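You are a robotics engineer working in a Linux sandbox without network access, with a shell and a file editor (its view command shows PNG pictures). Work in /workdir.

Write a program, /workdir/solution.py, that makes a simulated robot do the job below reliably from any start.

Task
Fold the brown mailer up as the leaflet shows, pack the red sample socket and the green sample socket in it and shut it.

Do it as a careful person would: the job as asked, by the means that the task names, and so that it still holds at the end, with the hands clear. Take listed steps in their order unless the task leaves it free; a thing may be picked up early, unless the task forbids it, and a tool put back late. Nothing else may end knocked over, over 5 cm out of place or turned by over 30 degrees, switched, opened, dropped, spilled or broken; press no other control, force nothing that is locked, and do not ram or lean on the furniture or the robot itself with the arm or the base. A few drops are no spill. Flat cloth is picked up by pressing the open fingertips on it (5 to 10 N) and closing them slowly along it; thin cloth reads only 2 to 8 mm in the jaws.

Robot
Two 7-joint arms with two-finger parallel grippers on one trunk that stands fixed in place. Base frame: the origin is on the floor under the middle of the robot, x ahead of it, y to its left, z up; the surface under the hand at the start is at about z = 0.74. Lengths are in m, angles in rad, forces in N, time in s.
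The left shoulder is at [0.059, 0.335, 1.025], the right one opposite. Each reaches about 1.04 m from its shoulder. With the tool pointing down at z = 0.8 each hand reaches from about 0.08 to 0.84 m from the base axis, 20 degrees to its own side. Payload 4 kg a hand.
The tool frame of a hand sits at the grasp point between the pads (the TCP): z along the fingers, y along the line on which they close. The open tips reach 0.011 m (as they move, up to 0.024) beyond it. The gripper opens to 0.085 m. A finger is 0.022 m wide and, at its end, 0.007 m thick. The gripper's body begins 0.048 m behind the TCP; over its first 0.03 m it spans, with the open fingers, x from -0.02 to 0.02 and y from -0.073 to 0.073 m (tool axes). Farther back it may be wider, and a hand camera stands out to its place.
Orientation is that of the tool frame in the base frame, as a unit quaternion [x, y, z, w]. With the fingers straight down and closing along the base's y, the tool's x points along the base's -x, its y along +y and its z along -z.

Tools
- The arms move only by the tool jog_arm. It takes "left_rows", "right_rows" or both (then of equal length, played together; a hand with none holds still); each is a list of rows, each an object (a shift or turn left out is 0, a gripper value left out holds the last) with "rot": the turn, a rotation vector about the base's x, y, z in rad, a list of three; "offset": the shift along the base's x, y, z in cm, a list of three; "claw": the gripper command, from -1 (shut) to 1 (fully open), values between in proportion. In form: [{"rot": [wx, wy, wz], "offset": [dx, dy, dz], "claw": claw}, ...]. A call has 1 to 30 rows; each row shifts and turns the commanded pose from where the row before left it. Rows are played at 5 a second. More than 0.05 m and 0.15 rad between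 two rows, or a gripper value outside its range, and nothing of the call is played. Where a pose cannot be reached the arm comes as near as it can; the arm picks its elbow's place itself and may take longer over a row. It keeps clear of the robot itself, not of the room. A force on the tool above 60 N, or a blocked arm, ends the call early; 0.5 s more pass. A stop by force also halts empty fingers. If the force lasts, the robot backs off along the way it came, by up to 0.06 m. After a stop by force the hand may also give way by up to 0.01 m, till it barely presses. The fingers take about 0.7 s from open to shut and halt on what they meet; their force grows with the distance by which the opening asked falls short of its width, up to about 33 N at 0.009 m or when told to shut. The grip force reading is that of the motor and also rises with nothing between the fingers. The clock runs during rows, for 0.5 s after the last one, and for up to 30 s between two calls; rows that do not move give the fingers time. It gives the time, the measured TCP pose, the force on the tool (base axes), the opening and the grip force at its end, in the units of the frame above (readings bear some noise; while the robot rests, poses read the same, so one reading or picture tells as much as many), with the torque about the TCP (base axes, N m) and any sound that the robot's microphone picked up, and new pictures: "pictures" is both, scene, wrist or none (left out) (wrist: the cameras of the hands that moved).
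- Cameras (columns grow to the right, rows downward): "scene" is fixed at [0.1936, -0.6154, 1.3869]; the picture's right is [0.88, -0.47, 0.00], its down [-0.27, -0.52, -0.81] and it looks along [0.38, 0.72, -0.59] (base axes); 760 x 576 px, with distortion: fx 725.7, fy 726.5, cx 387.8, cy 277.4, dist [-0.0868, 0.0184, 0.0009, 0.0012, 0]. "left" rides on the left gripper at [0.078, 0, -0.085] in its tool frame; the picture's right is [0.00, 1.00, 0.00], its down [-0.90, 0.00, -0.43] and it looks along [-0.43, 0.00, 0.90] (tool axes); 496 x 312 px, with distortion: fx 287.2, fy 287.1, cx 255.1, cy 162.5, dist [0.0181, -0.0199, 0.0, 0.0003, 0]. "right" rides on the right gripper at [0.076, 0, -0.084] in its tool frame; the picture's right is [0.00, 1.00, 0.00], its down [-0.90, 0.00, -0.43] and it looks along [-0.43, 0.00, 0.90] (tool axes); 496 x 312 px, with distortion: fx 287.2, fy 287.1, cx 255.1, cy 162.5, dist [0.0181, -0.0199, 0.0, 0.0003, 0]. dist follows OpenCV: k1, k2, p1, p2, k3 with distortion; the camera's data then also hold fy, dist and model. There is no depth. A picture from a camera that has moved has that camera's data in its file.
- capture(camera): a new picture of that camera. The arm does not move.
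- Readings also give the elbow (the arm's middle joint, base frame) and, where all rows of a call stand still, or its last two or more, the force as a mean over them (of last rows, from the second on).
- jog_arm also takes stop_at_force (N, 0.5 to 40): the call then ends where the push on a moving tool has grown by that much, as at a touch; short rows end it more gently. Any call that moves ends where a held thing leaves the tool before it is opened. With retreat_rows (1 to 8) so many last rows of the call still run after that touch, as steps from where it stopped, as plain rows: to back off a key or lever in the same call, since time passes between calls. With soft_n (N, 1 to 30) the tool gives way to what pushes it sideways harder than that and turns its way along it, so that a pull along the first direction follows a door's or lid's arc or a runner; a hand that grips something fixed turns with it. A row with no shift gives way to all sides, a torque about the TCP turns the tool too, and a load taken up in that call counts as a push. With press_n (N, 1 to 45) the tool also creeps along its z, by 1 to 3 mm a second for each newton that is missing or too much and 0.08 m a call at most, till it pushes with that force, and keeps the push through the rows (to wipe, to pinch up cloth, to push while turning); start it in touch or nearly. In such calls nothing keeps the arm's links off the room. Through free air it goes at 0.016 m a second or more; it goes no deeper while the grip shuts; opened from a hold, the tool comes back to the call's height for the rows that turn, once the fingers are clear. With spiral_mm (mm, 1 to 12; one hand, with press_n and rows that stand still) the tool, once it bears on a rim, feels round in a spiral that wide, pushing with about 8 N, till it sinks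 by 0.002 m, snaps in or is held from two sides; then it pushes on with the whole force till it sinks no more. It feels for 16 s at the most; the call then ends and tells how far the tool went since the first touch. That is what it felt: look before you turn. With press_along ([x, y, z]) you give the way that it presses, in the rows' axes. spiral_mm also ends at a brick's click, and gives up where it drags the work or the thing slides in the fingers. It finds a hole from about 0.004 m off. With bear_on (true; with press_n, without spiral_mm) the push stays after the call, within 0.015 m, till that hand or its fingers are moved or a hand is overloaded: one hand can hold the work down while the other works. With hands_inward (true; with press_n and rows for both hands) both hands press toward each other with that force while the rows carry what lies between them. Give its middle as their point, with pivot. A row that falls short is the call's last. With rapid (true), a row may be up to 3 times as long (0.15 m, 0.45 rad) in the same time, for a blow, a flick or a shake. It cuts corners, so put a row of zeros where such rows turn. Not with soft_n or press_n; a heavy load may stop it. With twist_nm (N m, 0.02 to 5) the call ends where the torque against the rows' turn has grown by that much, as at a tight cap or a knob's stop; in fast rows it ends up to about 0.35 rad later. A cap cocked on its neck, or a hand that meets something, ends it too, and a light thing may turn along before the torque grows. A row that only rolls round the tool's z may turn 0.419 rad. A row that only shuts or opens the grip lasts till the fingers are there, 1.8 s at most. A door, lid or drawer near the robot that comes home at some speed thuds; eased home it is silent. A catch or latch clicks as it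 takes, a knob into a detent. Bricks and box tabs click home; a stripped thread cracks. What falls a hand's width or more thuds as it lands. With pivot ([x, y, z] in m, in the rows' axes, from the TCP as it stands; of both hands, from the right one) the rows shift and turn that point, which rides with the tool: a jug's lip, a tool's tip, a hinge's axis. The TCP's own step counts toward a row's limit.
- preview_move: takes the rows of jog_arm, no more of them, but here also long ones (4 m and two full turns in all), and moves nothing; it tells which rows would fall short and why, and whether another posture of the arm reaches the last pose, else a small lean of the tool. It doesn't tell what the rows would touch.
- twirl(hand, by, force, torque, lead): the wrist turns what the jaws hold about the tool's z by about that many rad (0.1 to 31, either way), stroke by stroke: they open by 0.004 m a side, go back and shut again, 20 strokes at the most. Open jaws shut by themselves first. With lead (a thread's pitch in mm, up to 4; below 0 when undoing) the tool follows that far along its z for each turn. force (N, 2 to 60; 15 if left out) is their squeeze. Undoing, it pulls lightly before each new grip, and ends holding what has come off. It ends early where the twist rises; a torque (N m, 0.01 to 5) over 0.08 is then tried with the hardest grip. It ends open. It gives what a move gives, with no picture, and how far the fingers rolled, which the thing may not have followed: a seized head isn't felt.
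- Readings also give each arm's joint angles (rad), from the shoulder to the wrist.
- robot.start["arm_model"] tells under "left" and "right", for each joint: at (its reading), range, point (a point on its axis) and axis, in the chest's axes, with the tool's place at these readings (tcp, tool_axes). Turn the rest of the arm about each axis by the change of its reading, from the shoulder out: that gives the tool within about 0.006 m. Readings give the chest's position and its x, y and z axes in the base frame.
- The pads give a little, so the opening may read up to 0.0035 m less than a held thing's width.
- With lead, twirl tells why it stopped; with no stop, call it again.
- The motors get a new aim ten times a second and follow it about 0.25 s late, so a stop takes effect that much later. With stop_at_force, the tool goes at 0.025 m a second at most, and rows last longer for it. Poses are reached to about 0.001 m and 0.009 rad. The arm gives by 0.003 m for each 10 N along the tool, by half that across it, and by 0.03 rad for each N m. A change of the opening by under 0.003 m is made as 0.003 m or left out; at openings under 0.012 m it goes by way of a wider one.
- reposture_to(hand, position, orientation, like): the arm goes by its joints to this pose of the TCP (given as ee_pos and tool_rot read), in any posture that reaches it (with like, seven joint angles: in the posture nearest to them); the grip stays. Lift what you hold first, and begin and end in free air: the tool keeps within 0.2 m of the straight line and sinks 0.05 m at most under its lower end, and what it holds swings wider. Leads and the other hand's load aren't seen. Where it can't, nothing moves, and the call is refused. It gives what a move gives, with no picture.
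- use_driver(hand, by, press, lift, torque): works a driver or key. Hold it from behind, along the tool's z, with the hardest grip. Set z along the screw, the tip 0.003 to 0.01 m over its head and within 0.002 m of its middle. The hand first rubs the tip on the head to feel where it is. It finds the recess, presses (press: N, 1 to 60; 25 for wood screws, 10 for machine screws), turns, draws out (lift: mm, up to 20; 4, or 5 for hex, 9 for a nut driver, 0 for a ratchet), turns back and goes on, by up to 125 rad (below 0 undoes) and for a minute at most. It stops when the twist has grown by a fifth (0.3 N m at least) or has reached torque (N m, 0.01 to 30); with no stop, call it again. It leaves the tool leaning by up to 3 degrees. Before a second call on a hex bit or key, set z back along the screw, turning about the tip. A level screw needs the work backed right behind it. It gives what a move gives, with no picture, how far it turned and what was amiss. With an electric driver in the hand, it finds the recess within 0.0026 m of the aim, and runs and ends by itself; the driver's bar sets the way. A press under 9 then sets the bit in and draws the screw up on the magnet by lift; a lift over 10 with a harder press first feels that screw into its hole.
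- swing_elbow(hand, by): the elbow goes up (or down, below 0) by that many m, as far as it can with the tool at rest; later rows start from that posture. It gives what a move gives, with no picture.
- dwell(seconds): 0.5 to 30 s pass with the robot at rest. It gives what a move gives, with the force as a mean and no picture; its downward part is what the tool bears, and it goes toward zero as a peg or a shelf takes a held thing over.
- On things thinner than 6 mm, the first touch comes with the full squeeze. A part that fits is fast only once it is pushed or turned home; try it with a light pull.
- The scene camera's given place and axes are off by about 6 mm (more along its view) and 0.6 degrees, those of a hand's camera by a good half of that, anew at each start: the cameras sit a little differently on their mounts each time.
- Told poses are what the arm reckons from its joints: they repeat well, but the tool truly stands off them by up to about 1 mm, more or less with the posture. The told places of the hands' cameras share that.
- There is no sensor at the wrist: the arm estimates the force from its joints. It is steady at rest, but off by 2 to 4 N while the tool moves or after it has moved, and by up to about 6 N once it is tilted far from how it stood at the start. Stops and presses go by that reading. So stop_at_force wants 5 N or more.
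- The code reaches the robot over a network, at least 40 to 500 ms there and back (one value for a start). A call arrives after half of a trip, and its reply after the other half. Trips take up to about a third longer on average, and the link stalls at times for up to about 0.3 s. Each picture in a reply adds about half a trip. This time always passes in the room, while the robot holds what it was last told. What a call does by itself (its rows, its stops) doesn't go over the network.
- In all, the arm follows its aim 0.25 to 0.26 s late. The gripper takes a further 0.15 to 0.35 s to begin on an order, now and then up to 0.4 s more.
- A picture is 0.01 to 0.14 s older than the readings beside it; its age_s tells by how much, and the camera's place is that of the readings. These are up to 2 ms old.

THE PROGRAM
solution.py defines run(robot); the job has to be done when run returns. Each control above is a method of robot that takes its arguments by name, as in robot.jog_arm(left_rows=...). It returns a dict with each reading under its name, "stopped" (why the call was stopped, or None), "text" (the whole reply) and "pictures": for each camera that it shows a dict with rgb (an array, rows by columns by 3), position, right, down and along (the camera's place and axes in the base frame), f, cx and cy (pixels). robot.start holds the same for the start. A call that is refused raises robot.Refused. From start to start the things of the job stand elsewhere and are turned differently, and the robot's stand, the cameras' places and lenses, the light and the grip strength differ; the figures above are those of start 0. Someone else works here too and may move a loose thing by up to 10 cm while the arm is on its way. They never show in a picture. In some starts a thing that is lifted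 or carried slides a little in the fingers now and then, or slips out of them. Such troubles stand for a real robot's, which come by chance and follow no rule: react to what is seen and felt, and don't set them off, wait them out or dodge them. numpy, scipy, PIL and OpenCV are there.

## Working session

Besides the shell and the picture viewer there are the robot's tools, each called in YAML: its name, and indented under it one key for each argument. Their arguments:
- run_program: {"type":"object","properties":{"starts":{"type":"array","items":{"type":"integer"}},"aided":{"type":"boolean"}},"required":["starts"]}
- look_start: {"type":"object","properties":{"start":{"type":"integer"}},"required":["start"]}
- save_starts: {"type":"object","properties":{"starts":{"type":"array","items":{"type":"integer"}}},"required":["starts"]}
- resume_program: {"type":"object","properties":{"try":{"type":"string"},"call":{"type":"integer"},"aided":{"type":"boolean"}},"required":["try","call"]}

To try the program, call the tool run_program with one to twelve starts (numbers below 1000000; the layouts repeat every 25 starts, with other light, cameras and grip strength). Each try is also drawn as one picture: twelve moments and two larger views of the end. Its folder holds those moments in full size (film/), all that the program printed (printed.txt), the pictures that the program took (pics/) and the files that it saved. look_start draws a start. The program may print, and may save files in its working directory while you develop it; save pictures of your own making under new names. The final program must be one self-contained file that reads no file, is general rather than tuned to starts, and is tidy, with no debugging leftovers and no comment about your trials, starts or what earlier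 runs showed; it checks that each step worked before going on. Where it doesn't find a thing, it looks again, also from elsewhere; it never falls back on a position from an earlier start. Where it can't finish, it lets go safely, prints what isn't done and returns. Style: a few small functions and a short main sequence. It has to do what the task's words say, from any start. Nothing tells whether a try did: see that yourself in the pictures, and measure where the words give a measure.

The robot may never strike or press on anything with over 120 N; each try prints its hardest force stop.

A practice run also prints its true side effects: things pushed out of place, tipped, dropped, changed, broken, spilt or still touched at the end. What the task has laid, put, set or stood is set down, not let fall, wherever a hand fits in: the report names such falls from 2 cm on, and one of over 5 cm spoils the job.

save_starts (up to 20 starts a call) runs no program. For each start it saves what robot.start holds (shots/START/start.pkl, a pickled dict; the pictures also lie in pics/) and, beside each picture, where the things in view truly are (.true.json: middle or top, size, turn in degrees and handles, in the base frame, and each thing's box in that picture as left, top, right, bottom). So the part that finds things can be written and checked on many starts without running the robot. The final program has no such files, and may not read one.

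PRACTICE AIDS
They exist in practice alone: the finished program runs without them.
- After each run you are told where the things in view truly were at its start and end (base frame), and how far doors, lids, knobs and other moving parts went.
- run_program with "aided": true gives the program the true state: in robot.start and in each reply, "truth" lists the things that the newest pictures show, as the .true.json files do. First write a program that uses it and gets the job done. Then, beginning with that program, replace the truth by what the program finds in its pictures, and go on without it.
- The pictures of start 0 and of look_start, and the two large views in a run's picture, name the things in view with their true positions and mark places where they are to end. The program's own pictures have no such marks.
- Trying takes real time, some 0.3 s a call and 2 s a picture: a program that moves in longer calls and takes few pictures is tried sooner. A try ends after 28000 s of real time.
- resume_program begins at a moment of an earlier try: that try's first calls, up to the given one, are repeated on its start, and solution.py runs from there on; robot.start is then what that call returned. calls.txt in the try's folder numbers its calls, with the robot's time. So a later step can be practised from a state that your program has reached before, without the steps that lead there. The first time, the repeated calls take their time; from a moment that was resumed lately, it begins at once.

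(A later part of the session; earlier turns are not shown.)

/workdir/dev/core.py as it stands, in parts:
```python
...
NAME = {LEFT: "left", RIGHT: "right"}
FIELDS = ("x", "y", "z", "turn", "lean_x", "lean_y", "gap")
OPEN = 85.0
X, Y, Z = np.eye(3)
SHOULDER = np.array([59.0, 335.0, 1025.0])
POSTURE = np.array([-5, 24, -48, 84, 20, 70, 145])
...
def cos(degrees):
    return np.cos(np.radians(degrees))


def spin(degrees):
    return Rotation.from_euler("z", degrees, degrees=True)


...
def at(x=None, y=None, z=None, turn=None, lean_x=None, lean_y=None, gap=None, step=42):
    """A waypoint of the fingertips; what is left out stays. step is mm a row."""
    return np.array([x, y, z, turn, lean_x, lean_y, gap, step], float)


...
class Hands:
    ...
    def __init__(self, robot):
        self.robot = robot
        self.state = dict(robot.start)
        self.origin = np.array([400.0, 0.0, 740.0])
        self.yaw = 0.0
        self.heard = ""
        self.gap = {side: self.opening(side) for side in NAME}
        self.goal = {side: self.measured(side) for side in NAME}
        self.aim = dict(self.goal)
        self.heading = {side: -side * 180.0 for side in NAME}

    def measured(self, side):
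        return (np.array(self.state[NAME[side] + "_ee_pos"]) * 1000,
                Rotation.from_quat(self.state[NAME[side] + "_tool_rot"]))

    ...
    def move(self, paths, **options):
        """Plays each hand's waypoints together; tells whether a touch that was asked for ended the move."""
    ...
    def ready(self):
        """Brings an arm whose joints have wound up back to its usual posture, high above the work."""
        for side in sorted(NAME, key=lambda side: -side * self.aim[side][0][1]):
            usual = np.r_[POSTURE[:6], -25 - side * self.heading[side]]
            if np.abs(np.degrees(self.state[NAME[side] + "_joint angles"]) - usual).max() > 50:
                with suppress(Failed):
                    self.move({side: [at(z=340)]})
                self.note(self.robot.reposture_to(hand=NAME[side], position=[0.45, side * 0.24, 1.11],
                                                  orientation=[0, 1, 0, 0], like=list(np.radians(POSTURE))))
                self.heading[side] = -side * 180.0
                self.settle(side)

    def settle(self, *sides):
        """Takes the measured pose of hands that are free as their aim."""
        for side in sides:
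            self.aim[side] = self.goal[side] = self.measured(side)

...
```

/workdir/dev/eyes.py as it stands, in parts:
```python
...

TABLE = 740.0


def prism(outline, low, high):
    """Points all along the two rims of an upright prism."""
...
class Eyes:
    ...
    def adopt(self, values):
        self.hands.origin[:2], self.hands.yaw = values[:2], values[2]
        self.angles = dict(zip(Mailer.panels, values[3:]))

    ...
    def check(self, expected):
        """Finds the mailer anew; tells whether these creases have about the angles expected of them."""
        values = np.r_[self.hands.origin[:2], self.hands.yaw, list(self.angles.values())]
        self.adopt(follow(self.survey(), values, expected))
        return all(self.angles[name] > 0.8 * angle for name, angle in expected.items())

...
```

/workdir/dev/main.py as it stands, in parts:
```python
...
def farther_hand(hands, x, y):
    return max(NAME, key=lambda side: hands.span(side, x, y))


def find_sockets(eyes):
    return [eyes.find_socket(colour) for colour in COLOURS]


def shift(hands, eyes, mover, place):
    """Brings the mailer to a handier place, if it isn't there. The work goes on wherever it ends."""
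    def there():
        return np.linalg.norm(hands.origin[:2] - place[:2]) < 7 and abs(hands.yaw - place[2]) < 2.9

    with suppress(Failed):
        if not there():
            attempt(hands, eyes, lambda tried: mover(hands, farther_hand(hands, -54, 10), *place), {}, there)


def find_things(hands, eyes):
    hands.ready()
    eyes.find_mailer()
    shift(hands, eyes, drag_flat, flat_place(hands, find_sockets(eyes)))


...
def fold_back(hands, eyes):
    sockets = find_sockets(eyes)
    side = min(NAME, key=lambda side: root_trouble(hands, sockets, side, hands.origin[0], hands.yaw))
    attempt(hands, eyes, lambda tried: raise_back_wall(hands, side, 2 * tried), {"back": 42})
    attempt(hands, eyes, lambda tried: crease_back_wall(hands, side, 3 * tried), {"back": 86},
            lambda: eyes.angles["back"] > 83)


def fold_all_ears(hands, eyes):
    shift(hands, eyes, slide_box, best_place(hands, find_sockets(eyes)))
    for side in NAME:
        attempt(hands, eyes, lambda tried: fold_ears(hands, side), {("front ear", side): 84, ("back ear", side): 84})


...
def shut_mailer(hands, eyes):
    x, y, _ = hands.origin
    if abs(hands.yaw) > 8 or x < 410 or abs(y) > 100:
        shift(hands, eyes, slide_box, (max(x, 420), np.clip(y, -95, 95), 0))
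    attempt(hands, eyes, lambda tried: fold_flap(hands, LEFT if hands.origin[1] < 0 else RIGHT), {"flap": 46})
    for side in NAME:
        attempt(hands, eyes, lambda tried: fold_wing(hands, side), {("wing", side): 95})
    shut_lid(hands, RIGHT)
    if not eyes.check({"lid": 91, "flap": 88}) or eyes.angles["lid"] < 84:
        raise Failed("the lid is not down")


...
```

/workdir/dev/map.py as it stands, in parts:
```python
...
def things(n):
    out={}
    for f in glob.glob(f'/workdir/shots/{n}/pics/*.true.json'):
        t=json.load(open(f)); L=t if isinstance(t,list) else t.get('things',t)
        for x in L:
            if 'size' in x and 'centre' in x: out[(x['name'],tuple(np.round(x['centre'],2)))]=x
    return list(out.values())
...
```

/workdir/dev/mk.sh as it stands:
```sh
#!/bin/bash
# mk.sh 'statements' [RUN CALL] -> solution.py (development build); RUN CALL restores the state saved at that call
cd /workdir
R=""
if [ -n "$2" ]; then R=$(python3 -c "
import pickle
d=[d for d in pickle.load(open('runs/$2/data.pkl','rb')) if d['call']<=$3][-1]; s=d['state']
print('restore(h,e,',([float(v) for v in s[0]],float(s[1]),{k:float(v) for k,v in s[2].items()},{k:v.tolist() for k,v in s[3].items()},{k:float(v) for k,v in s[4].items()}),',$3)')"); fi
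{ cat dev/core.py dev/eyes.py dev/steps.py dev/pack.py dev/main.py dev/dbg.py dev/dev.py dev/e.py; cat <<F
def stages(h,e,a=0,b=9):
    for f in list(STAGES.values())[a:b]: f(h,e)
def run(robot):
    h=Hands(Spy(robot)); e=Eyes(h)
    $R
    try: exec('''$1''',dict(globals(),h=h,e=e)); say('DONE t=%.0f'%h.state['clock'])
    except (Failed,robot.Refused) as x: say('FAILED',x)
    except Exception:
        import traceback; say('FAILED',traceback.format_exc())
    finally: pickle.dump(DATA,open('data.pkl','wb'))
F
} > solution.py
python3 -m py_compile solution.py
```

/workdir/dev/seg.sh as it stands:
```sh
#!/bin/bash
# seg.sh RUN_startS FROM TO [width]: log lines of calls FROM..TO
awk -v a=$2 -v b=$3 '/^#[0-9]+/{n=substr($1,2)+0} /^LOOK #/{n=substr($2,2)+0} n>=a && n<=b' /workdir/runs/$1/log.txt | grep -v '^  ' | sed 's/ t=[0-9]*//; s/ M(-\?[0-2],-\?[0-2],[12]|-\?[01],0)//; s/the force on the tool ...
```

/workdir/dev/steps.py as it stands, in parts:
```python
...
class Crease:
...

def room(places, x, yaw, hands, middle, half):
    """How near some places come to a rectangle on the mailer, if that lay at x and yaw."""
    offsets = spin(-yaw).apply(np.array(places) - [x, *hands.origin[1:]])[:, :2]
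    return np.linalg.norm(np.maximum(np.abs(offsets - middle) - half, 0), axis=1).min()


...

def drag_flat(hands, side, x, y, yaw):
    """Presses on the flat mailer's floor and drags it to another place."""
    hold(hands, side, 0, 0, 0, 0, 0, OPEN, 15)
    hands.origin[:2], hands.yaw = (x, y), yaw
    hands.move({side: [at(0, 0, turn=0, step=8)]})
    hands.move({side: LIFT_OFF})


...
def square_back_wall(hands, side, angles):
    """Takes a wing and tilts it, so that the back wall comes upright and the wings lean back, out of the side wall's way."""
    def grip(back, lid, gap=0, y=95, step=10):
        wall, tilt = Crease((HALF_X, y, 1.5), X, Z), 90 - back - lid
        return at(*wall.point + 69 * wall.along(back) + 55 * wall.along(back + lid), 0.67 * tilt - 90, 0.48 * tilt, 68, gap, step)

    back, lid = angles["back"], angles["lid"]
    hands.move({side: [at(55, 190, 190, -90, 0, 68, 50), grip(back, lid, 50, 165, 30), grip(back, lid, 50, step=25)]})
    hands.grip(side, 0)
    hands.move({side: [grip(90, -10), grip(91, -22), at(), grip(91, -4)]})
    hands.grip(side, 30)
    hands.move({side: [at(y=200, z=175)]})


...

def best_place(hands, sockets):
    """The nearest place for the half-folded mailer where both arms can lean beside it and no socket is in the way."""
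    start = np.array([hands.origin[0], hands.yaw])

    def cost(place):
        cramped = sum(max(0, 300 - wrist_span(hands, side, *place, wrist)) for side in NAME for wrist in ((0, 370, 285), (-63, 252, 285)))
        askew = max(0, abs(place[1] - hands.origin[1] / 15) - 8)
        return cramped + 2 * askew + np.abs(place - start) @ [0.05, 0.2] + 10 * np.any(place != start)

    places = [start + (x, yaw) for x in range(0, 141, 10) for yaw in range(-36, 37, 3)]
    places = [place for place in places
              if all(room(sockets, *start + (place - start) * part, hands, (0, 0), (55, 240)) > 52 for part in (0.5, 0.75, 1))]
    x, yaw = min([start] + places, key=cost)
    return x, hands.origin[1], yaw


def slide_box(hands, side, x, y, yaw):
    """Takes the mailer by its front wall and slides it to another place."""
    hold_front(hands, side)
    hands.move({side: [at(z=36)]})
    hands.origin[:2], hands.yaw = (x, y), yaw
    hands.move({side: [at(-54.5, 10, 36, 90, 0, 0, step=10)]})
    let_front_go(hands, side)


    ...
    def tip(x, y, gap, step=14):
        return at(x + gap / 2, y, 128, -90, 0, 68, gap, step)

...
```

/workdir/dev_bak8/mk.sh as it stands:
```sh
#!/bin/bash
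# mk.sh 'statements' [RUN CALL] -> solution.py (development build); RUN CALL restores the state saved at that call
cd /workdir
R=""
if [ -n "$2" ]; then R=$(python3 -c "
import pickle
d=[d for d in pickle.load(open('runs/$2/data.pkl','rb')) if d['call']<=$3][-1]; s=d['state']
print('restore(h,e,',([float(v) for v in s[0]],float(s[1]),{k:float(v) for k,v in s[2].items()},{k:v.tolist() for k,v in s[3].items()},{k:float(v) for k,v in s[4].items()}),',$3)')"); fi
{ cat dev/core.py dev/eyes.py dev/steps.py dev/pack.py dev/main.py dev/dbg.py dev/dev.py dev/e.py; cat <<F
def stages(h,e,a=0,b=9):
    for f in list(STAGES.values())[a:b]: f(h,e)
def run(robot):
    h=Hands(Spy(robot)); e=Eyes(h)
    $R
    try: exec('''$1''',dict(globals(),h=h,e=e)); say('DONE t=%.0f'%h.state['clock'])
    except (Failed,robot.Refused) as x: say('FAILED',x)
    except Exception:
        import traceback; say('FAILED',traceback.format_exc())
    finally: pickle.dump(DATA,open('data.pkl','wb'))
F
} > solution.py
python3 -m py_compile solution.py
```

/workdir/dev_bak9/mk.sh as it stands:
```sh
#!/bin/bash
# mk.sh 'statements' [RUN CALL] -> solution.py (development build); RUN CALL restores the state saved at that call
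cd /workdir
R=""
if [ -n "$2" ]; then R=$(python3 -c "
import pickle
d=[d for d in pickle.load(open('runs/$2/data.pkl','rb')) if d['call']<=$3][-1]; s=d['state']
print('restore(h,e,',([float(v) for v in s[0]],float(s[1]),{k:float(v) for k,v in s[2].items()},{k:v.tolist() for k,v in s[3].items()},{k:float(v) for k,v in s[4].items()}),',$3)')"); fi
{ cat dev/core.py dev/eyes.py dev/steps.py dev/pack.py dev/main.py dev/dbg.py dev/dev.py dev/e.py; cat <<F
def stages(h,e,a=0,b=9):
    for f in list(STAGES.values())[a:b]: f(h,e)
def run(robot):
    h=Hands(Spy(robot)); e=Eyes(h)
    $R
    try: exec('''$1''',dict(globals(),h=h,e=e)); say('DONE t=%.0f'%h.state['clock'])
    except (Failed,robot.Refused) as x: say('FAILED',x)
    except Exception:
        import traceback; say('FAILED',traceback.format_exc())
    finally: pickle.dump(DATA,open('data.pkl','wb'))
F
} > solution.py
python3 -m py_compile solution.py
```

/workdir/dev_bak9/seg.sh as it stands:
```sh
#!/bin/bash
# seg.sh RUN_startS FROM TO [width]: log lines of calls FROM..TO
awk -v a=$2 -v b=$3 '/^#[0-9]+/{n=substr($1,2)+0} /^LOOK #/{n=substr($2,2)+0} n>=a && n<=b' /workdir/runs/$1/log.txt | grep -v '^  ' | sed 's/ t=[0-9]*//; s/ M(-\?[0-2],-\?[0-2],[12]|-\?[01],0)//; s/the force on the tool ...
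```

```bash
cd /workdir && sed -i 's/grip(90, -10), grip(91, -22), at(), grip(91, -4)\]/grip(90, -8), grip(91, -18), at(), grip(93, -3), at()]/' dev/steps.py && dev/seg.sh 046_start153 14 30 200; dev/seg.sh 046_start153 74 228 170 | grep -v "wait" | cut -c1-170; cat dev/lay2.py
```

```text
LOOK #14 flat (367,206,23) e(0,0,0.6) [0,0,0]
#15  l(-9,150,340) F(-0,-0,2) j30,79,165 
NOTE reposture [9, -9, 34, 126, -17, 63, 175] [23, 30, -22, 82, -9, 64, 149]
#17  r(-3,24,142) F(1,1,0) j-30,72,-50 right hand out of reach, approached as far as the arm can: row 30 (row 30: the arm would meet the other arm; short by 0.03 m and 0.0 rad)
STOPPED drag_flat R a hand cannot reach its place
#20 grip85 r(-3,24,141) F(1,0,0) j-30,72,-50 
#21 off r(-3,23,142) F(0,1,0) j-30,72,-50 right hand out of reach, approached as far as the arm can: row 1 (row 1: the arm would meet the other arm; short by 0.017 m and 0.0 rad)
#22  r(-3,23,142) F(0,1,0) j-30,72,-50 right hand out of reach, approached as far as the arm can: row 1 (row 1: the arm would meet the other arm; short by 0.04 m and 0.0 rad)
NOTE reposture [-21, 17, -47, 80, 12, 88, 155] [45, 50, -30, 63, 24, 72, -50]
#24  l(-10,150,250) F(-0,-2,0) j-111,59,146 r(-10,151,250) F(0,-0,0) j-50,65,134 
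#27  l(-9,151,250) F(-0,0,0) j-123,62,-2 r(-10,151,250) F(1,2,1) j-8,66,-19 
LOOK #29 drag_flat R (367,206,23) e(0,0,0.6) [-1,0,0]
#30  l(-11,151,340) F(1,-1,2) j-133,78,-15 
NOTE reposture [-148, 10, -123, 124, -13, 62, -2] [32, 28, -8, 81, -17, 66, -19]
LOOK #74 drag_flat R (367,206,23) e(0,0,0.6) [-1,0,-0]
#75  l(-10,150,340) F(1,0,1) j-133,78,-14 
NOTE reposture [-150, 9, -124, 124, -14, 63, -1] [32, 28, -7, 81, -18, 66, -19]
#78  l(19,19,129) F(0,-1,2) j-9,58,3 
#79  l(18,20,7) F(-2,1,23) j-11,39,13 
#80 down l(19,20,6) F(-3,3,38) j-11,39,14 
#82 front_wa r(-138,26,9) F(-0,0,-0) j-34,47,105 
#83 p r(-134,24,-0) F(-25,6,17) j-34,48,107 
#84 p r(-123,26,25) F(1,1,0) j-36,53,110 M(8,-0,1|1,0) front=5 stopped in row 12 (left hand):  60 N 
STOPPED front R stopped in row 12 (left hand):  60 N 
#85 grip26 l(22,20,7) F(-2,-1,6) j-12,38,14 M(8,1,1|1,0) 
#86 grip16 r(-125,27,25) F(2,-0,1) j-36,52,109 M(8,1,1|1,0) 
#87 off l(61,62,100) F(0,-1,1) j-7,58,9 M(8,1,2|1,0) 
#88 off r(-124,26,135) F(1,-1,-2) j-42,66,114 M(8,1,2|1,0) 
#89  l(60,62,338) F(-2,-1,1) j-6,96,-6 M(8,1,2|1,0) 
#91  r(-121,24,340) F(1,1,-0) j-45,98,121 M(8,1,2|1,0) 
NOTE reposture [-21, 33, -7, 110, -25, 58, 9] [42, 43, -42, 84, 29, 66, 114]
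#93  l(-10,150,249) F(-1,-2,2) j-111,59,146 r(-10,149,249) F(1,-1,0) j-50,64,134 M(8,1,2|1,0) 
#96  l(-10,150,249) F(-1,-1,-0) j-125,63,-0 r(-9,151,250) F(0,0,0) j-7,66,-19 M(8,1,2|1,0) 
LOOK #98 front R NOT (375,210,24) e(1,-0,0.4) front=5/? [5,0,0]
#99  l(-14,149,340) F(0,-1,-0) j-133,78,-14 
NOTE reposture [-151, 9, -125, 124, -14, 63, 0] [32, 28, -7, 81, -17, 66, -19]
#102  l(19,19,129) F(-0,-1,0) j-9,58,2 
#103  l(19,19,7) F(-1,2,21) j-11,39,13 
#104 down l(19,19,6) F(-2,5,40) j-12,39,13 
#106 front_wa r(-139,25,9) F(1,-0,0) j-35,47,108 
#107 p r(-134,24,-0) F(-27,7,19) j-35,49,110 
#108 p r(-105,24,40) F(-7,-0,3) j-37,55,114 M(3,-0,1|1,0) front=51 
#109 p r(-144,25,2) F(-1,0,0) j-35,46,107 M(3,-0,1|1,0) front=23 
#110 front_wa r(-72,24,55) F(-3,1,-1) j-44,48,121 M(3,-0,1|1,0) front=82 
#111 front_wa r(-6,20,41) F(-13,4,9) j-43,55,128 M(3,-0,1|1,0) front=145 Lfe=-21 Rfe=-21 
#113 front_wa r(-90,25,120) F(-0,-1,-0) j-47,54,122 M(3,-0,1|1,0) front=86 Lfe=-13 Rfe=-13 
#114 front_wa l(18,20,120) F(-1,-0,2) j-9,56,3 
#115  l(-10,149,249) F(-1,-0,0) j-2,65,6 r(-11,150,250) F(1,1,-1) j-56,67,133 
#118  l(-10,150,249) F(0,-1,1) j29,63,175 r(-9,150,250) F(-1,1,-2) j-12,67,-19 
LOOK #120 front R (377,211,25) e(0,-0,0.1) front=86/86 [86,0,0]
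#121  l(-10,151,341) F(0,-0,2) j25,79,165 
NOTE reposture [2, -8, 29, 126, -18, 63, 175] [28, 31, -12, 78, -15, 67, -19]
#123 _back_wa l(243,102,56) F(-2,-0,6) j-26,46,122 stopped in row 18 (left hand):  70 N 
STOPPED raise_back L stopped in row 18 (left hand):  70 N 
#124 grip16 l(244,102,56) F(-1,-1,2) j-26,46,122 M(-1,-2,2|-2,0) 
#125 off l(240,102,165) F(-0,-1,0) j-31,61,127 M(-1,-2,2|-2,0) 
#126  l(-10,150,249) F(-1,-0,2) j-111,59,136 r(-10,150,250) F(-0,0,1) j-12,69,-19 M(-1,-2,2|-2,0) 
#129  l(-10,150,249) F(-0,1,2) j-123,61,-3 r(-10,150,250) F(1,-1,1) j-56,69,134 M(-1,-2,2|-2,0) 
LOOK #131 raise_back L NOT (377,209,23) e(0,0,0.1) back=1/? [86,1,-0]
#132  l(-15,151,340) F(-0,-1,0) j-133,78,-17 
NOTE reposture [-148, 10, -123, 124, -14, 61, -3] [7, 42, -56, 75, 17, 69, 134]
#134 _back_wa l(238,102,13) F(1,-1,2) j-25,44,123 
#135  r(-4,-9,126) F(1,0,-0) j-40,65,115 
#136  r(-4,-11,4) F(-4,5,18) j-34,53,109 
#137 down r(-3,-12,4) F(-5,8,29) j-34,53,109 
#138 down r(-3,-12,4) F(-7,8,32) j-34,53,109 
#139 p l(225,104,-0) F(14,-1,4) j-24,39,120 
#140 p l(196,106,78) F(5,1,2) j-29,48,122 back=11 Lwing=10 lid=31 
#141 p l(235,104,1) F(1,-0,0) j-25,43,122 back=-0 Lwing=-0 lid=6 
#142 _back_wa l(51,105,142) F(1,1,2) j-68,35,151 back=82 Lwing=7 lid=24 
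#144 _back_wa l(196,179,230) F(-2,0,1) j-57,66,153 back=40 Lwing=1 lid=12 
#146  r(-4,-10,118) F(-0,0,0) j-39,65,114 
#146 _back_wa r(-4,-10,118) F(-0,0,0) j-39,65,114 
#147  l(-10,150,251) F(-0,-1,0) j-111,61,166 r(-11,150,251) F(1,-0,0) j-57,68,131 
#150  l(-10,150,251) F(1,-2,0) j-124,63,1 r(-10,150,250) F(0,-1,0) j-13,67,-21 
LOOK #152 raise_back L (377,211,23) e(1,1,0.1) back=41/? [86,41,8]
#153  l(-11,150,340) F(0,-1,3) j-131,78,-14 
NOTE reposture [-151, 7, -124, 123, -16, 63, 1] [28, 31, -13, 78, -14, 67, -21]
#155 e_back_w l(250,10,229) F(0,-0,1) j-33,72,129 
#156  r(0,196,125) F(-0,-1,-0) j-51,57,135 
#157  r(-1,195,3) F(-2,2,17) j-43,42,132 
#158 down r(-1,195,2) F(-6,4,27) j-43,41,132 
#160 e_back_w l(18,7,46) F(0,-1,4) j-33,26,113 back=137 Lbe=-3 Rbe=-2 
#161 e_back_w l(13,7,39) F(11,4,23) j-32,23,112 back=143 Lbe=-11 lid=10 Rbe=-11 
#163 e_back_w l(130,200,241) F(-2,-0,0) j-38,66,158 back=89 lid=13 Rbe=-13 
#164 e_back_w r(-2,195,119) F(0,0,-1) j-51,56,134 
#165  l(-10,150,250) F(-1,-1,3) j-109,60,163 r(-10,150,250) F(1,1,-0) j-57,68,131 Lbe=-13 
#168  l(-10,150,249) F(-1,-1,2) j-122,63,1 r(-10,150,250) F(1,-0,0) j-13,67,-21 
LOOK #170 crease_back L (376,211,23) e(-0,1,0.5) mis0.007 back=87/? [75,87,17]
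#171  l(101,231,250) F(0,-1,1) j-143,66,175 r(101,229,249) F(0,1,2) j-40,93,138 
#174  l(60,258,251) F(-0,1,0) j-80,76,36 r(61,260,249) F(-0,1,2) j-5,82,-23 
#177  l(-59,299,251) F(-1,-0,0) j-22,65,175 r(-60,299,250) F(1,1,1) j-45,79,128 
#180  l(180,150,250) F(-2,0,2) j-27,65,167 r(179,149,250) F(-1,-1,1) j-48,87,144 
#183  l(179,149,341) F(-1,1,-0) j-28,81,164 
#185  r(180,151,340) F(2,-0,0) j-49,83,142 
NOTE reposture [-47, 22, -27, 95, -11, 65, 167] [24, 61, -48, 27, 24, 87, 144]
#188 front r(-54,12,36) F(-2,1,1) j3,54,-127 
#189 grip0 r(-55,12,34) F(-1,-0,1) j3,54,-127 o2.8 back=87 front=90 
#190 front r(-55,12,35) F(-1,1,4) j3,54,-127 o2.8 
#191 _box r(-53,11,37) F(-0,-1,0) j3,54,-127 o2.8 M(0,0,3|-0,2) 
#192 _box r(-54,11,36) F(-1,0,1) j6,60,-136 o2.8 M(0,0,2|-0,1) 
#193 ront_go r(-54,11,36) F(-1,-0,1) j6,60,-136 o2.8 M(0,0,2|-0,1) 
#194 grip28 r(-54,11,36) F(-1,-0,0) j6,60,-136 back=85 front=86 
#195 ront_go r(-60,11,90) F(-0,1,1) j4,65,-138 o28.0 right hand out of reach, approached as far as the arm can: row 3 (row 3: the arm would meet the other arm; short by 0
STOPPED slide_box R a hand cannot reach its place
#196 grip44 r(-60,11,91) F(-1,1,1) j4,66,-138 
#197 off r(-60,11,92) F(-1,1,1) j4,66,-138 right hand out of reach, approached as far as the arm can: row 1 (row 1: the arm would meet the other arm; short by 0.018 m and
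#198  r(-60,11,92) F(-1,1,1) j4,66,-138 right hand out of reach, approached as far as the arm can: row 1 (row 1: the arm would meet the other arm; short by 0.041 m and 0.
NOTE reposture [-21, 17, -47, 80, 12, 88, 155] [61, 50, 4, 64, -3, 66, -138]
#200  l(-11,150,250) F(-1,-1,2) j-45,65,176 r(-10,150,250) F(1,2,0) j-47,61,123 M(4,-4,1|2,0) lid=11 
#203  l(-9,151,250) F(-1,-1,1) j-14,67,10 r(-10,151,250) F(1,-0,0) j-5,62,-30 M(4,-4,1|2,0) 
LOOK #205 slide_box R (441,208,10) e(1,1,0.4) mis0.006 [86,72,13]
#206  l(-10,154,341) F(-1,1,0) j-13,83,5 back=74 
NOTE reposture [-35, 11, -14, 107, -19, 67, 10] [31, 28, -5, 81, -18, 62, -30]
#208 ears l(88,185,150) F(-1,-2,3) j-83,71,168 
#209  r(-29,39,125) F(0,-0,-0) j15,59,-116 
#210  r(-6,41,4) F(-2,5,17) j12,47,-110 
#211 down r(-6,41,4) F(-5,7,25) j12,47,-110 
#212 down r(-5,40,4) F(-6,8,28) j12,47,-110 
#213 ears l(50,134,56) F(1,3,16) j-81,45,157 back=86 Lbe=14 lid=7 
#214 ears l(26,112,50) F(-2,-0,12) j-76,32,148 M(8,-8,1|-1,0) back=93 front=82 Lbe=54 lid=-1 stopped in row 4 (left hand):  74 N 
STOPPED ears L stopped in row 4 (left hand):  74 N 
#215 grip16 l(31,124,55) F(1,-1,1) j-77,35,150 M(8,-8,1|-1,0) back=87 Lbe=23 
#216 grip16 r(-3,40,5) F(1,1,4) j12,46,-110 M(7,-8,1|-1,0) 
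#217 off l(14,211,138) F(-1,-1,1) j-92,56,162 M(7,-8,1|-1,0) 
#218 off r(-5,60,111) F(0,1,-0) j15,57,-112 M(7,-8,1|-1,0) 
#219  l(9,198,341) F(-1,1,-0) j-112,75,156 M(7,-8,1|-1,0) 
#221  r(-5,62,340) F(-0,0,-0) j17,93,-122 M(7,-8,1|-1,0) 
NOTE reposture [-95, 77, -92, 114, 41, 56, 162] [54, 44, 15, 74, -23, 57, -112]
#223  l(-10,151,250) F(0,-1,1) j-42,65,175 r(-10,150,250) F(-0,1,0) j-46,63,127 M(7,-8,1|-1,0) 
#226  l(-10,151,250) F(-1,-1,2) j-13,66,8 r(-10,151,250) F(-0,0,0) j-5,64,-27 M(7,-8,1|-1,0) 
LOOK #228 ears L NOT (450,201,9) e(0,0,0.1) Lfe=-13/-13 Lbe=24/23 [82,86,-0]
import sys; sys.path.insert(0,'/workdir/dev')
from map import things
for f in('core','steps'): exec(open(f'/workdir/dev/{f}.py').read())
class H: pass
for n in range(25):
    T={x['name']:x for x in things(n)}; m=T['brown mailer']; h=H(); h.origin=np.r_[np.array(m['centre'][:2])*1000,740]; h.yaw=(m['yaw']+180)%180-90
    so=[np.array(T[c+' sample socket']['centre'])*1000 for c in('red','green')]
    t=f'{n} {h.origin[0]:.0f} {h.origin[1]:.0f} {h.yaw:.0f}'
    h.origin[0],_,h.yaw=flat_place(h,so); t+=f' flat {h.origin[0]:.0f} {h.yaw:.0f} '+str([round(root_trouble(h,so,s,h.origin[0],h.yaw)) for s in NAME])
    x,y,yaw=best_place(h,so)
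    print(t,'->',round(x),round(yaw),[round(wrist_span(h,s,x,yaw,(-63,252,285))) for s in NAME])
```

View /workdir/runs/046_start153/film.png

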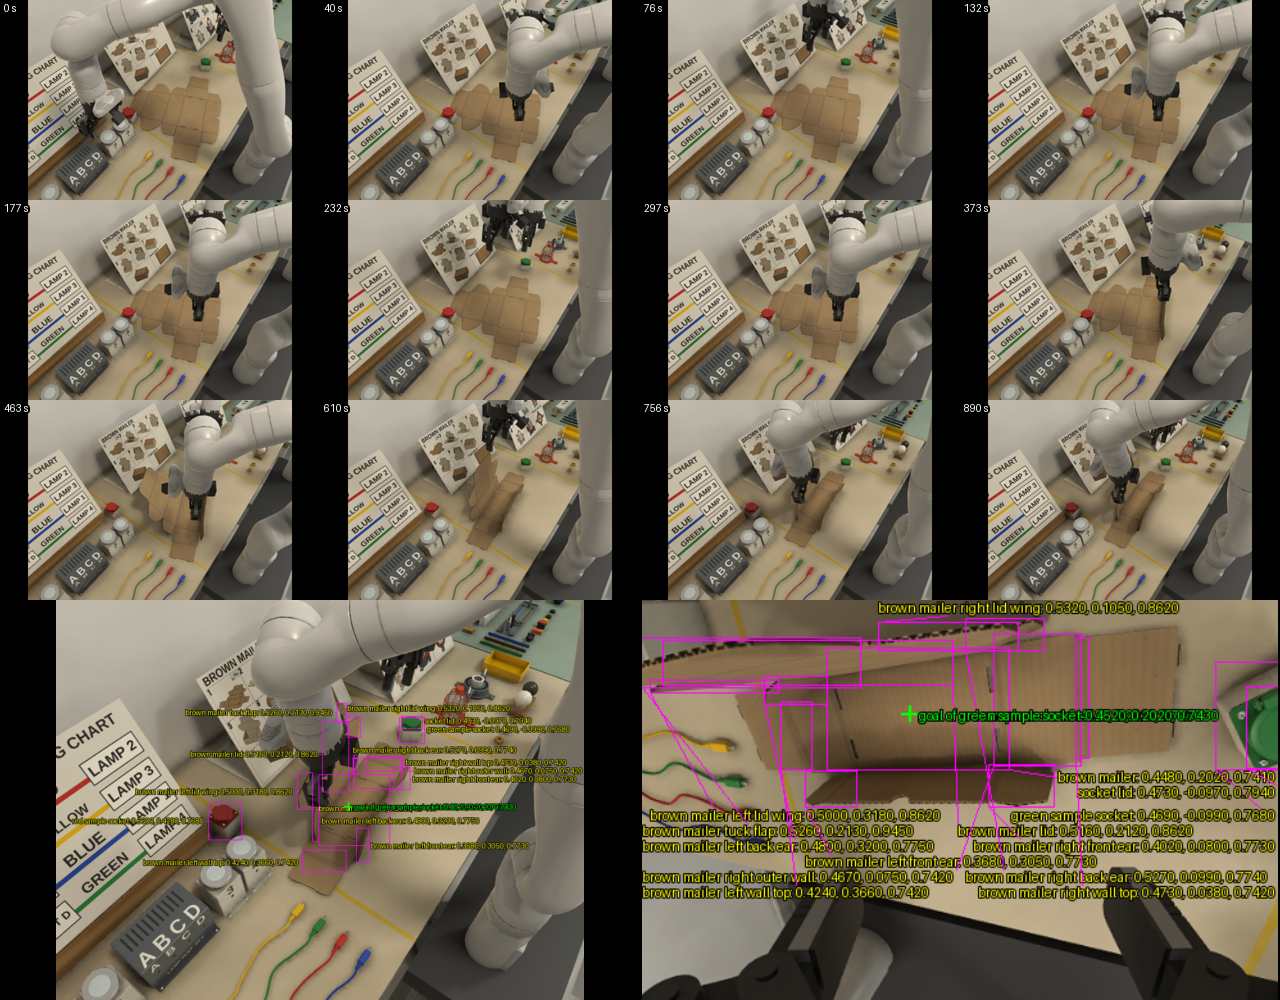

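```bash
cd /workdir && cat dev/map.py | head -30; python3 - <<'E'
import sys; sys.path.insert(0,'/workdir/dev')
from map import things
import numpy as np
for n in range(25):
    T=things(n); m=[x for x in T if x['name']=='brown mailer'][0]
    o=[]
    for x in T:
        if x['name'].startswith('brown') or 'centre' not in x or x['name']=='socket lid': continue
        c=np.array(x['centre'])*1000
        if c[2]>760 and (abs(c[1]-m['centre'][1]*1000)<420) and c[0]<760: o.append('%s(%d,%d,%d)'%(x['name'].replace(' sample socket','').replace(' ','')[:9],c[0],c[1],c[2]-740))
    print(n,'M(%d,%d)'%tuple(np.array(m['centre'][:2])*1000),' '.join(sorted(set(o))))
E
python3 dev/lay2.py
```

```text
import json,glob,numpy as np,cv2,pickle
def things(n):
    out={}
    for f in glob.glob(f'/workdir/shots/{n}/pics/*.true.json'):
        t=json.load(open(f)); L=t if isinstance(t,list) else t.get('things',t)
        for x in L:
            if 'size' in x and 'centre' in x: out[(x['name'],tuple(np.round(x['centre'],2)))]=x
    return list(out.values())
if __name__=='__main__':
  ims=[]; S=0.26
  for n in range(25):
    im=np.full((230,330,3),255,np.uint8)
    P=lambda p:np.int32(np.c_[165-np.array(p)[:,1]*S,228-np.array(p)[:,0]*S+20])
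    for x in things(n):
        c=np.array(x['centre'][:2])*1000; a=np.radians(x['yaw']); u=np.array([np.cos(a),np.sin(a)]); v=np.array([-u[1],u[0]]); s=np.array(x['size'])*500
        col={'red sample socket':(0,0,255),'green sample socket':(0,160,0),'brown mailer':(40,90,160)}.get(x['name'],(120,120,120) if x['foot_top_z'][1]>0.78 else (210,210,210))
        cv2.fillPoly(im,[P([c+i*s[0]*u+j*s[1]*v for i,j in((1,1),(1,-1),(-1,-1),(-1,1))])],col)
        if x['name']=='brown mailer':
            for r in([(-55,-237),(55,-237),(55,237),(-55,237)],[(-123,-140),(220,-140),(290,-77),(290,77),(220,140),(-123,140)]):
                cv2.polylines(im,[P([c+a_*v+b_*u for a_,b_ in r])],True,col,1)
    for s in(1,-1): cv2.circle(im,tuple(P([(59,335*s)])[0].tolist()),3,(0,0,0),-1)
    cv2.putText(im,str(n),(3,16),0,.6,(0,0,0),2); cv2.rectangle(im,(0,0),(329,229),(0,0,0),1); ims.append(im)
  cv2.imwrite('/workdir/v/a.png',np.vstack([np.hstack(ims[i:i+5]) for i in range(0,25,5)]))
0 M(390,28) green(615,-220,28) red(523,255,28)
1 M(349,32) cagedglas(463,-345,54) green(591,-215,28) red(615,235,28)
2 M(396,13) cagedglas(513,-345,54) green(564,-221,28) red(650,268,28)
3 M(367,206) green(469,-99,28) red(581,404,28)
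4 M(327,96) green(465,-138,28) red(451,312,28)
5 M(395,37) cagedglas(463,-345,54) green(526,-193,28) red(522,271,28)
6 M(465,51) cagedglas(563,-345,54) green(711,-238,28) red(671,252,28)
7 M(419,-62) cagedglas(463,-445,54) green(649,-280,28) red(588,143,28)
8 M(507,11) green(629,-244,28) red(670,226,28)
9 M(451,112) green(636,-136,28) red(618,325,28)
10 M(467,-87) green(740,-304,28) red(593,155,28)
11 M(325,25) green(528,-239,28) red(602,233,28)
12 M(447,80) green(655,-176,28) red(568,309,28)
13 M(484,-17) green(592,-279,28) red(670,194,28)
14 M(432,62) green(616,-241,28) red(755,141,28)
15 M(436,19) cagedglas(513,-395,54) green(563,-257,28) red(616,261,28)
16 M(449,-38) green(601,-260,28) red(595,258,28)
17 M(404,-44) cagedglas(513,-395,54) green(660,-262,28) red(587,258,28)
18 M(303,88) cagedglas(413,-245,54) green(575,-112,28) red(468,349,28)
19 M(415,22) cagedglas(513,-395,54) green(539,-296,28) red(652,168,28)
20 M(399,31) cagedglas(513,-345,54) green(564,-223,28) red(625,313,28)
21 M(488,-19) cagedglas(563,-345,54) green(670,-219,28) red(749,281,28)
22 M(336,31) cagedglas(413,-345,54) green(570,-228,28) red(576,287,28)
23 M(493,-79) green(714,-227,28) red(642,229,28)
24 M(410,29) cagedglas(513,-295,54) green(634,-188,28) red(681,275,28)
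0 390 28 1 flat 390 1 [6, 6] -> 430 4 [297, 343]
1 349 32 -7 flat 349 -7 [6, 6] -> 419 -4 [318, 304]
2 396 13 -11 flat 396 -11 [6, 6] -> 426 -5 [333, 300]
3 367 206 22 flat 367 4 [5, 22] -> 437 7 [307, 447]
4 327 96 -4 flat 328 -4 [5, 6] -> 348 2 [217, 294]
5 395 37 4 flat 395 4 [6, 6] -> 405 -2 [295, 300]
6 465 51 4 flat 465 4 [7, 22] -> 465 4 [328, 384]
7 419 -62 -12 flat 419 -12 [10, 41] -> 449 -6 [380, 302]
8 507 11 0 flat 507 6 [8, 51] -> 507 6 [368, 421]
9 451 112 -15 flat 451 -15 [7, 7] -> 451 0 [330, 382]
10 467 -87 2 flat 467 2 [19, 7] -> 467 2 [378, 354]
11 325 25 11 flat 326 11 [5, 6] -> 416 -1 [304, 309]
12 447 80 -8 flat 447 -8 [7, 7] -> 447 -8 [361, 339]
13 484 -17 -30 flat 484 -27 [83, 6] -> 484 -9 [413, 333]
14 432 62 -28 flat 432 -28 [7, 6] -> 432 -4 [328, 329]
15 436 19 -15 flat 436 -15 [7, 6] -> 436 -6 [346, 308]
16 449 -38 -4 flat 449 -4 [7, 6] -> 449 -4 [364, 314]
17 404 -44 -10 flat 404 -10 [7, 6] -> 424 -1 [331, 300]
18 303 88 -11 flat 326 -11 [6, 35] -> 366 1 [239, 301]
19 415 22 4 flat 415 4 [120, 7] -> 435 4 [303, 346]
20 399 31 0 flat 399 0 [6, 6] -> 419 0 [302, 318]
21 488 -19 14 flat 488 14 [7, 43] -> 488 5 [361, 393]
22 336 31 -16 flat 336 -16 [6, 5] -> 416 -4 [315, 301]
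23 493 -79 15 flat 493 15 [7, 30] -> 493 3 [394, 384]
24 410 29 24 flat 410 24 [5, 18] -> 430 3 [300, 339]
```

```bash
cd /workdir && python3 - <<'E'
p='dev/steps.py'; s=open(p).read()
a=s.index('def room('); b=s.index('def drag_flat')
s=s[:a]+'''def room(sockets, place, middle, half):
    """How near the sockets come to a rectangle on the mailer, if that lay at this place (x, y, yaw)."""
    offsets = spin(-place[2]).apply(np.array(sockets) - [*place[:2], 0])[:, :2]
    return np.linalg.norm(np.maximum(np.abs(offsets - middle) - half, 0), axis=1).min()


def wrist_span(side, place, wrist):
    """How far a wrist over the mailer would be from its shoulder, if the mailer lay at this place."""
    mirror = np.array([1, side, 1])
    return np.linalg.norm([*place[:2], TABLE] + spin(place[2]).apply(wrist * mirror) - SHOULDER * mirror)


def root_trouble(sockets, side, place):
    """How hard it is for a hand to get at the root of its wing, past the sockets."""
    span = wrist_span(side, place, (235, 104, 334))
    return 3 * max(0, 38 - room(sockets, place, (235, side * 104), (20, 40))) + max(0, span - 700) + span / 100


def flat_place(sockets, start):
    """The nearest place for the flat mailer that leaves the fingers room at its front edge and at a wing's root."""
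    def cost(place):
        turn = abs(place[2] - start[2])
        swept = max(0, 25 - room(sockets, place, (205, 0), (85, 77)))
        return min(root_trouble(sockets, side, place) for side in NAME) + 5 * swept + turn + 10 * (turn > 0)

    x = max(start[0], 205 + 123 * cos(start[2]))
    return min((np.r_[x, start[1], start[2] + turn] for turn in range(-24, 25, 3)), key=cost)


'''+s[b:]
a=s.index('def best_place('); b=s.index('def slide_box')
s=s[:a]+'''def best_place(sockets, start):
    """The nearest place for the half-folded mailer where both arms can lean beside it and no socket is in the way."""
    def cost(place):
        cramped = sum(max(0, 300 - wrist_span(side, place, wrist)) for side in NAME for wrist in ((0, 370, 285), (-63, 252, 285)))
        askew = max(0, abs(place[2] - place[1] / 15) - 8)
        aside = max(0, abs(place[1]) - 115)
        return cramped + 2 * askew + 2 * aside + np.abs(place - start) @ [0.05, 0.3, 0.2] + 10 * np.any(place != start)

    def clear(place):
        return all(room(sockets, start + (place - start) * part, (0, 0), (55, 240)) > 52 for part in (0.5, 0.75, 1))

    places = [start + (x, -y * np.sign(start[1]), yaw)
              for x in range(0, 141, 10) for y in range(0, 121, 20) for yaw in range(-36, 37, 3)]
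    return next((place for place in sorted(places, key=cost) if clear(place)), start)


'''+s[b:]
s=s.replace('''def drag_flat(hands, side, x, y, yaw):''','def drag_flat(hands, side, place):').replace('def slide_box(hands, side, x, y, yaw):','def slide_box(hands, side, place):')
s=s.replace("hands.origin[:2], hands.yaw = (x, y), yaw","hands.place = place")
open(p,'w').write(s)

p='dev/core.py'; s=open(p).read()
s=s.replace('''    def measured(self, side):''','''    @property
    def place(self):
        """The mailer's x, y and yaw."""
        return np.r_[self.origin[:2], self.yaw]

    @place.setter
    def place(self, place):
        self.origin[:2], self.yaw = place[:2], place[2]

    def measured(self, side):''',1)
s=s.replace('''                self.heading[side] = -side * 180.0
                self.settle(side)
''','''                self.heading[side] = -side * 180.0
                self.settle(side)
                if self.tip(side)[1] < 150:
                    with suppress(Failed):
                        self.move({side: [at(-10, 190, turn=-150)]})
''')
s=s.replace('OPEN = 85.0\n','OPEN = 85.0\nTABLE = 740.0\n').replace('np.array([400.0, 0.0, 740.0])','np.array([400.0, 0.0, TABLE])')
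open(p,'w').write(s)

p='dev/eyes.py'; s=open(p).read()
s=s.replace('TABLE = 740.0\n\n\n','\n',1)
s=s.replace("self.hands.origin[:2], self.hands.yaw = values[:2], values[2]","self.hands.place = values[:3]")
s=s.replace("np.r_[self.hands.origin[:2], self.hands.yaw, list(self.angles.values())]","np.r_[self.hands.place, list(self.angles.values())]")
open(p,'w').write(s)

p='dev/main.py'; s=open(p).read()
s=s.replace("return np.linalg.norm(hands.origin[:2] - place[:2]) < 7 and abs(hands.yaw - place[2]) < 2.9","return np.all(np.abs(hands.place - place) < [7, 7, 2.9])")
s=s.replace("farther_hand(hands, -54, 10), *place)","farther_hand(hands, -54, 10), place)")
s=s.replace("flat_place(hands, find_sockets(eyes))","flat_place(find_sockets(eyes), hands.place)")
s=s.replace("best_place(hands, find_sockets(eyes))","best_place(find_sockets(eyes), hands.place)")
s=s.replace("root_trouble(hands, sockets, side, hands.origin[0], hands.yaw)","root_trouble(sockets, side, hands.place)")
s=s.replace("(max(x, 420), np.clip(y, -95, 95), 0)","np.r_[max(x, 420), np.clip(y, -95, 95), 0]")
open(p,'w').write(s)
E
cat > dev/lay2.py <<'E'
import sys,time; sys.path.insert(0,'/workdir/dev')
from map import things
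for f in('core','steps'): exec(open(f'/workdir/dev/{f}.py').read())
for n in range(25):
    T={x['name']:x for x in things(n)}; m=T['brown mailer']; p=np.r_[np.array(m['centre'][:2])*1000,(m['yaw']+180)%180-90]
    so=[np.array(T[c+' sample socket']['centre'])*1000 for c in('red','green')]
    t0=time.time(); f=flat_place(so,p); b=best_place(so,f)
    print(n,p.round(),f.round(),[round(root_trouble(so,s,f)) for s in NAME],b.round(),[round(wrist_span(s,b,(-63,252,285))) for s in NAME],'%.1f'%(time.time()-t0))
E
python3 dev/lay2.py; head -12 dev/eyes.py
```

```text
0 [390.  28.   1.] [390.  28.   1.] [6, 6] [430.  28.   4.] [297, 343] 0.1
1 [349.  32.  -7.] [349.  32.  -7.] [6, 6] [419.  32.  -4.] [318, 304] 0.1
2 [396.  13. -11.] [396.  13. -11.] [6, 6] [426.  13.  -5.] [333, 300] 0.1
3 [367. 206.  22.] [367. 206.   4.] [5, 22] [377. 106.  -8.] [292, 298] 0.1
4 [327.  96.  -4.] [328.  96.  -4.] [5, 6] [348.  96.   2.] [217, 294] 0.2
5 [395.  37.   4.] [395.  37.   4.] [6, 6] [405.  37.  -2.] [295, 300] 0.1
6 [465.  51.   4.] [465.  51.   4.] [7, 22] [465.  51.   4.] [328, 384] 0.1
7 [419. -62. -12.] [419. -62. -12.] [10, 41] [449. -62.  -6.] [380, 302] 0.1
8 [507.  11.   0.] [507.  11.   6.] [8, 51] [507.  11.   3.] [380, 409] 0.1
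9 [451. 112. -15.] [451. 112. -15.] [7, 7] [451. 112.   0.] [330, 382] 0.1
10 [467. -87.   2.] [467. -87.   2.] [19, 7] [467. -87.   2.] [378, 354] 0.1
11 [325.  25.  11.] [326.  25.  11.] [5, 6] [416.  25.  -1.] [304, 309] 0.1
12 [447.  80.  -8.] [447.  80.  -8.] [7, 7] [447.  80.   4.] [308, 378] 0.1
13 [484. -17. -30.] [484. -17. -27.] [83, 6] [484. -17.  -9.] [413, 333] 0.1
14 [432.  62. -28.] [432.  62. -28.] [7, 6] [432.  62.  -4.] [328, 329] 0.1
15 [436.  19. -15.] [436.  19. -15.] [7, 6] [436.  19.  -6.] [346, 308] 0.1
16 [449. -38.  -4.] [449. -38.  -4.] [7, 6] [449. -38.  -4.] [364, 314] 0.1
17 [404. -44. -10.] [404. -44. -10.] [7, 6] [424. -44.  -1.] [331, 300] 0.1
18 [303.  88. -11.] [326.  88. -11.] [6, 35] [406.  48.  -5.] [307, 296] 0.1
19 [415.  22.   4.] [415.  22.   4.] [120, 7] [435.  22.   4.] [303, 346] 0.1
20 [399.  31.   0.] [399.  31.   0.] [6, 6] [419.  31.   0.] [302, 318] 0.1
21 [488. -19.  14.] [488. -19.  14.] [7, 43] [488. -19.   5.] [361, 393] 0.1
22 [336.  31. -16.] [336.  31. -16.] [6, 5] [416.  31.  -4.] [315, 301] 0.1
23 [493. -79.  15.] [493. -79.  15.] [7, 30] [493. -79.   3.] [394, 384] 0.1
24 [410.  29.  24.] [410.  29.  24.] [5, 18] [430.  29.   3.] [300, 339] 0.1


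# ---------------------------------------------------------------- seeing


def prism(outline, low, high):
    """Points all along the two rims of an upright prism."""
    corners = np.array(outline, float)
    rim = np.vstack([np.linspace(a, b, int(np.linalg.norm(b - a) / 6) + 1, endpoint=False)
                     for a, b in zip(corners, np.roll(corners, -1, axis=0))])
    return np.vstack([np.c_[rim, np.full(len(rim), z)] for z in (low, high)])
```

```bash
cd /workdir && python3 - <<'E'
p='dev/steps.py'; s=open(p).read()
a=s.index('def best_place('); b=s.index('def slide_box')
s=s[:a]+'''def best_place(sockets, start):
    """The nearest place for the half-folded mailer where both arms can lean beside it and no socket is in the way."""
    def cost(place):
        cramped = sum(max(0, 300 - wrist_span(side, place, wrist)) for side in NAME for wrist in ((0, 370, 285), (-63, 252, 285)))
        askew = max(0, abs(place[2] - place[1] / 15) - 8)
        aside = max(0, abs(place[1]) - 115)
        return cramped + 2 * askew + 2 * aside + np.abs(place - start) @ [0.05, 0.3, 0.2] + 10 * np.any(place != start)

    def clear(place):
        return all(room(sockets, start + (place - start) * part, (0, 0), (55, 240)) > 52 for part in (0.5, 0.75, 1))

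    places = [np.r_[start[0] + x, y, start[2] + yaw] for x in range(0, 141, 10) for yaw in range(-36, 37, 3)
              for y in np.linspace(start[1], np.clip(start[1], -115, 115), 3)]
    return min([start, *filter(clear, places)], key=cost)


'''+s[b:]
open(p,'w').write(s)
E
python3 dev/lay2.py | sed -n '4p;5p;9p;13p;19p'; dev/mk.sh 'stages(h,e)'
```

```text
3 [367. 206.  22.] [367. 206.   4.] [5, 22] [377. 115.  -8.] [293, 304] 0.1
4 [327.  96.  -4.] [328.  96.  -4.] [5, 6] [348.  96.   2.] [217, 294] 0.0
8 [507.  11.   0.] [507.  11.   6.] [8, 51] [507.  11.   6.] [368, 421] 0.0
12 [447.  80.  -8.] [447.  80.  -8.] [7, 7] [447.  80.  -8.] [361, 339] 0.0
18 [303.  88. -11.] [326.  88. -11.] [6, 35] [366.  88.   1.] [239, 301] 0.1
```

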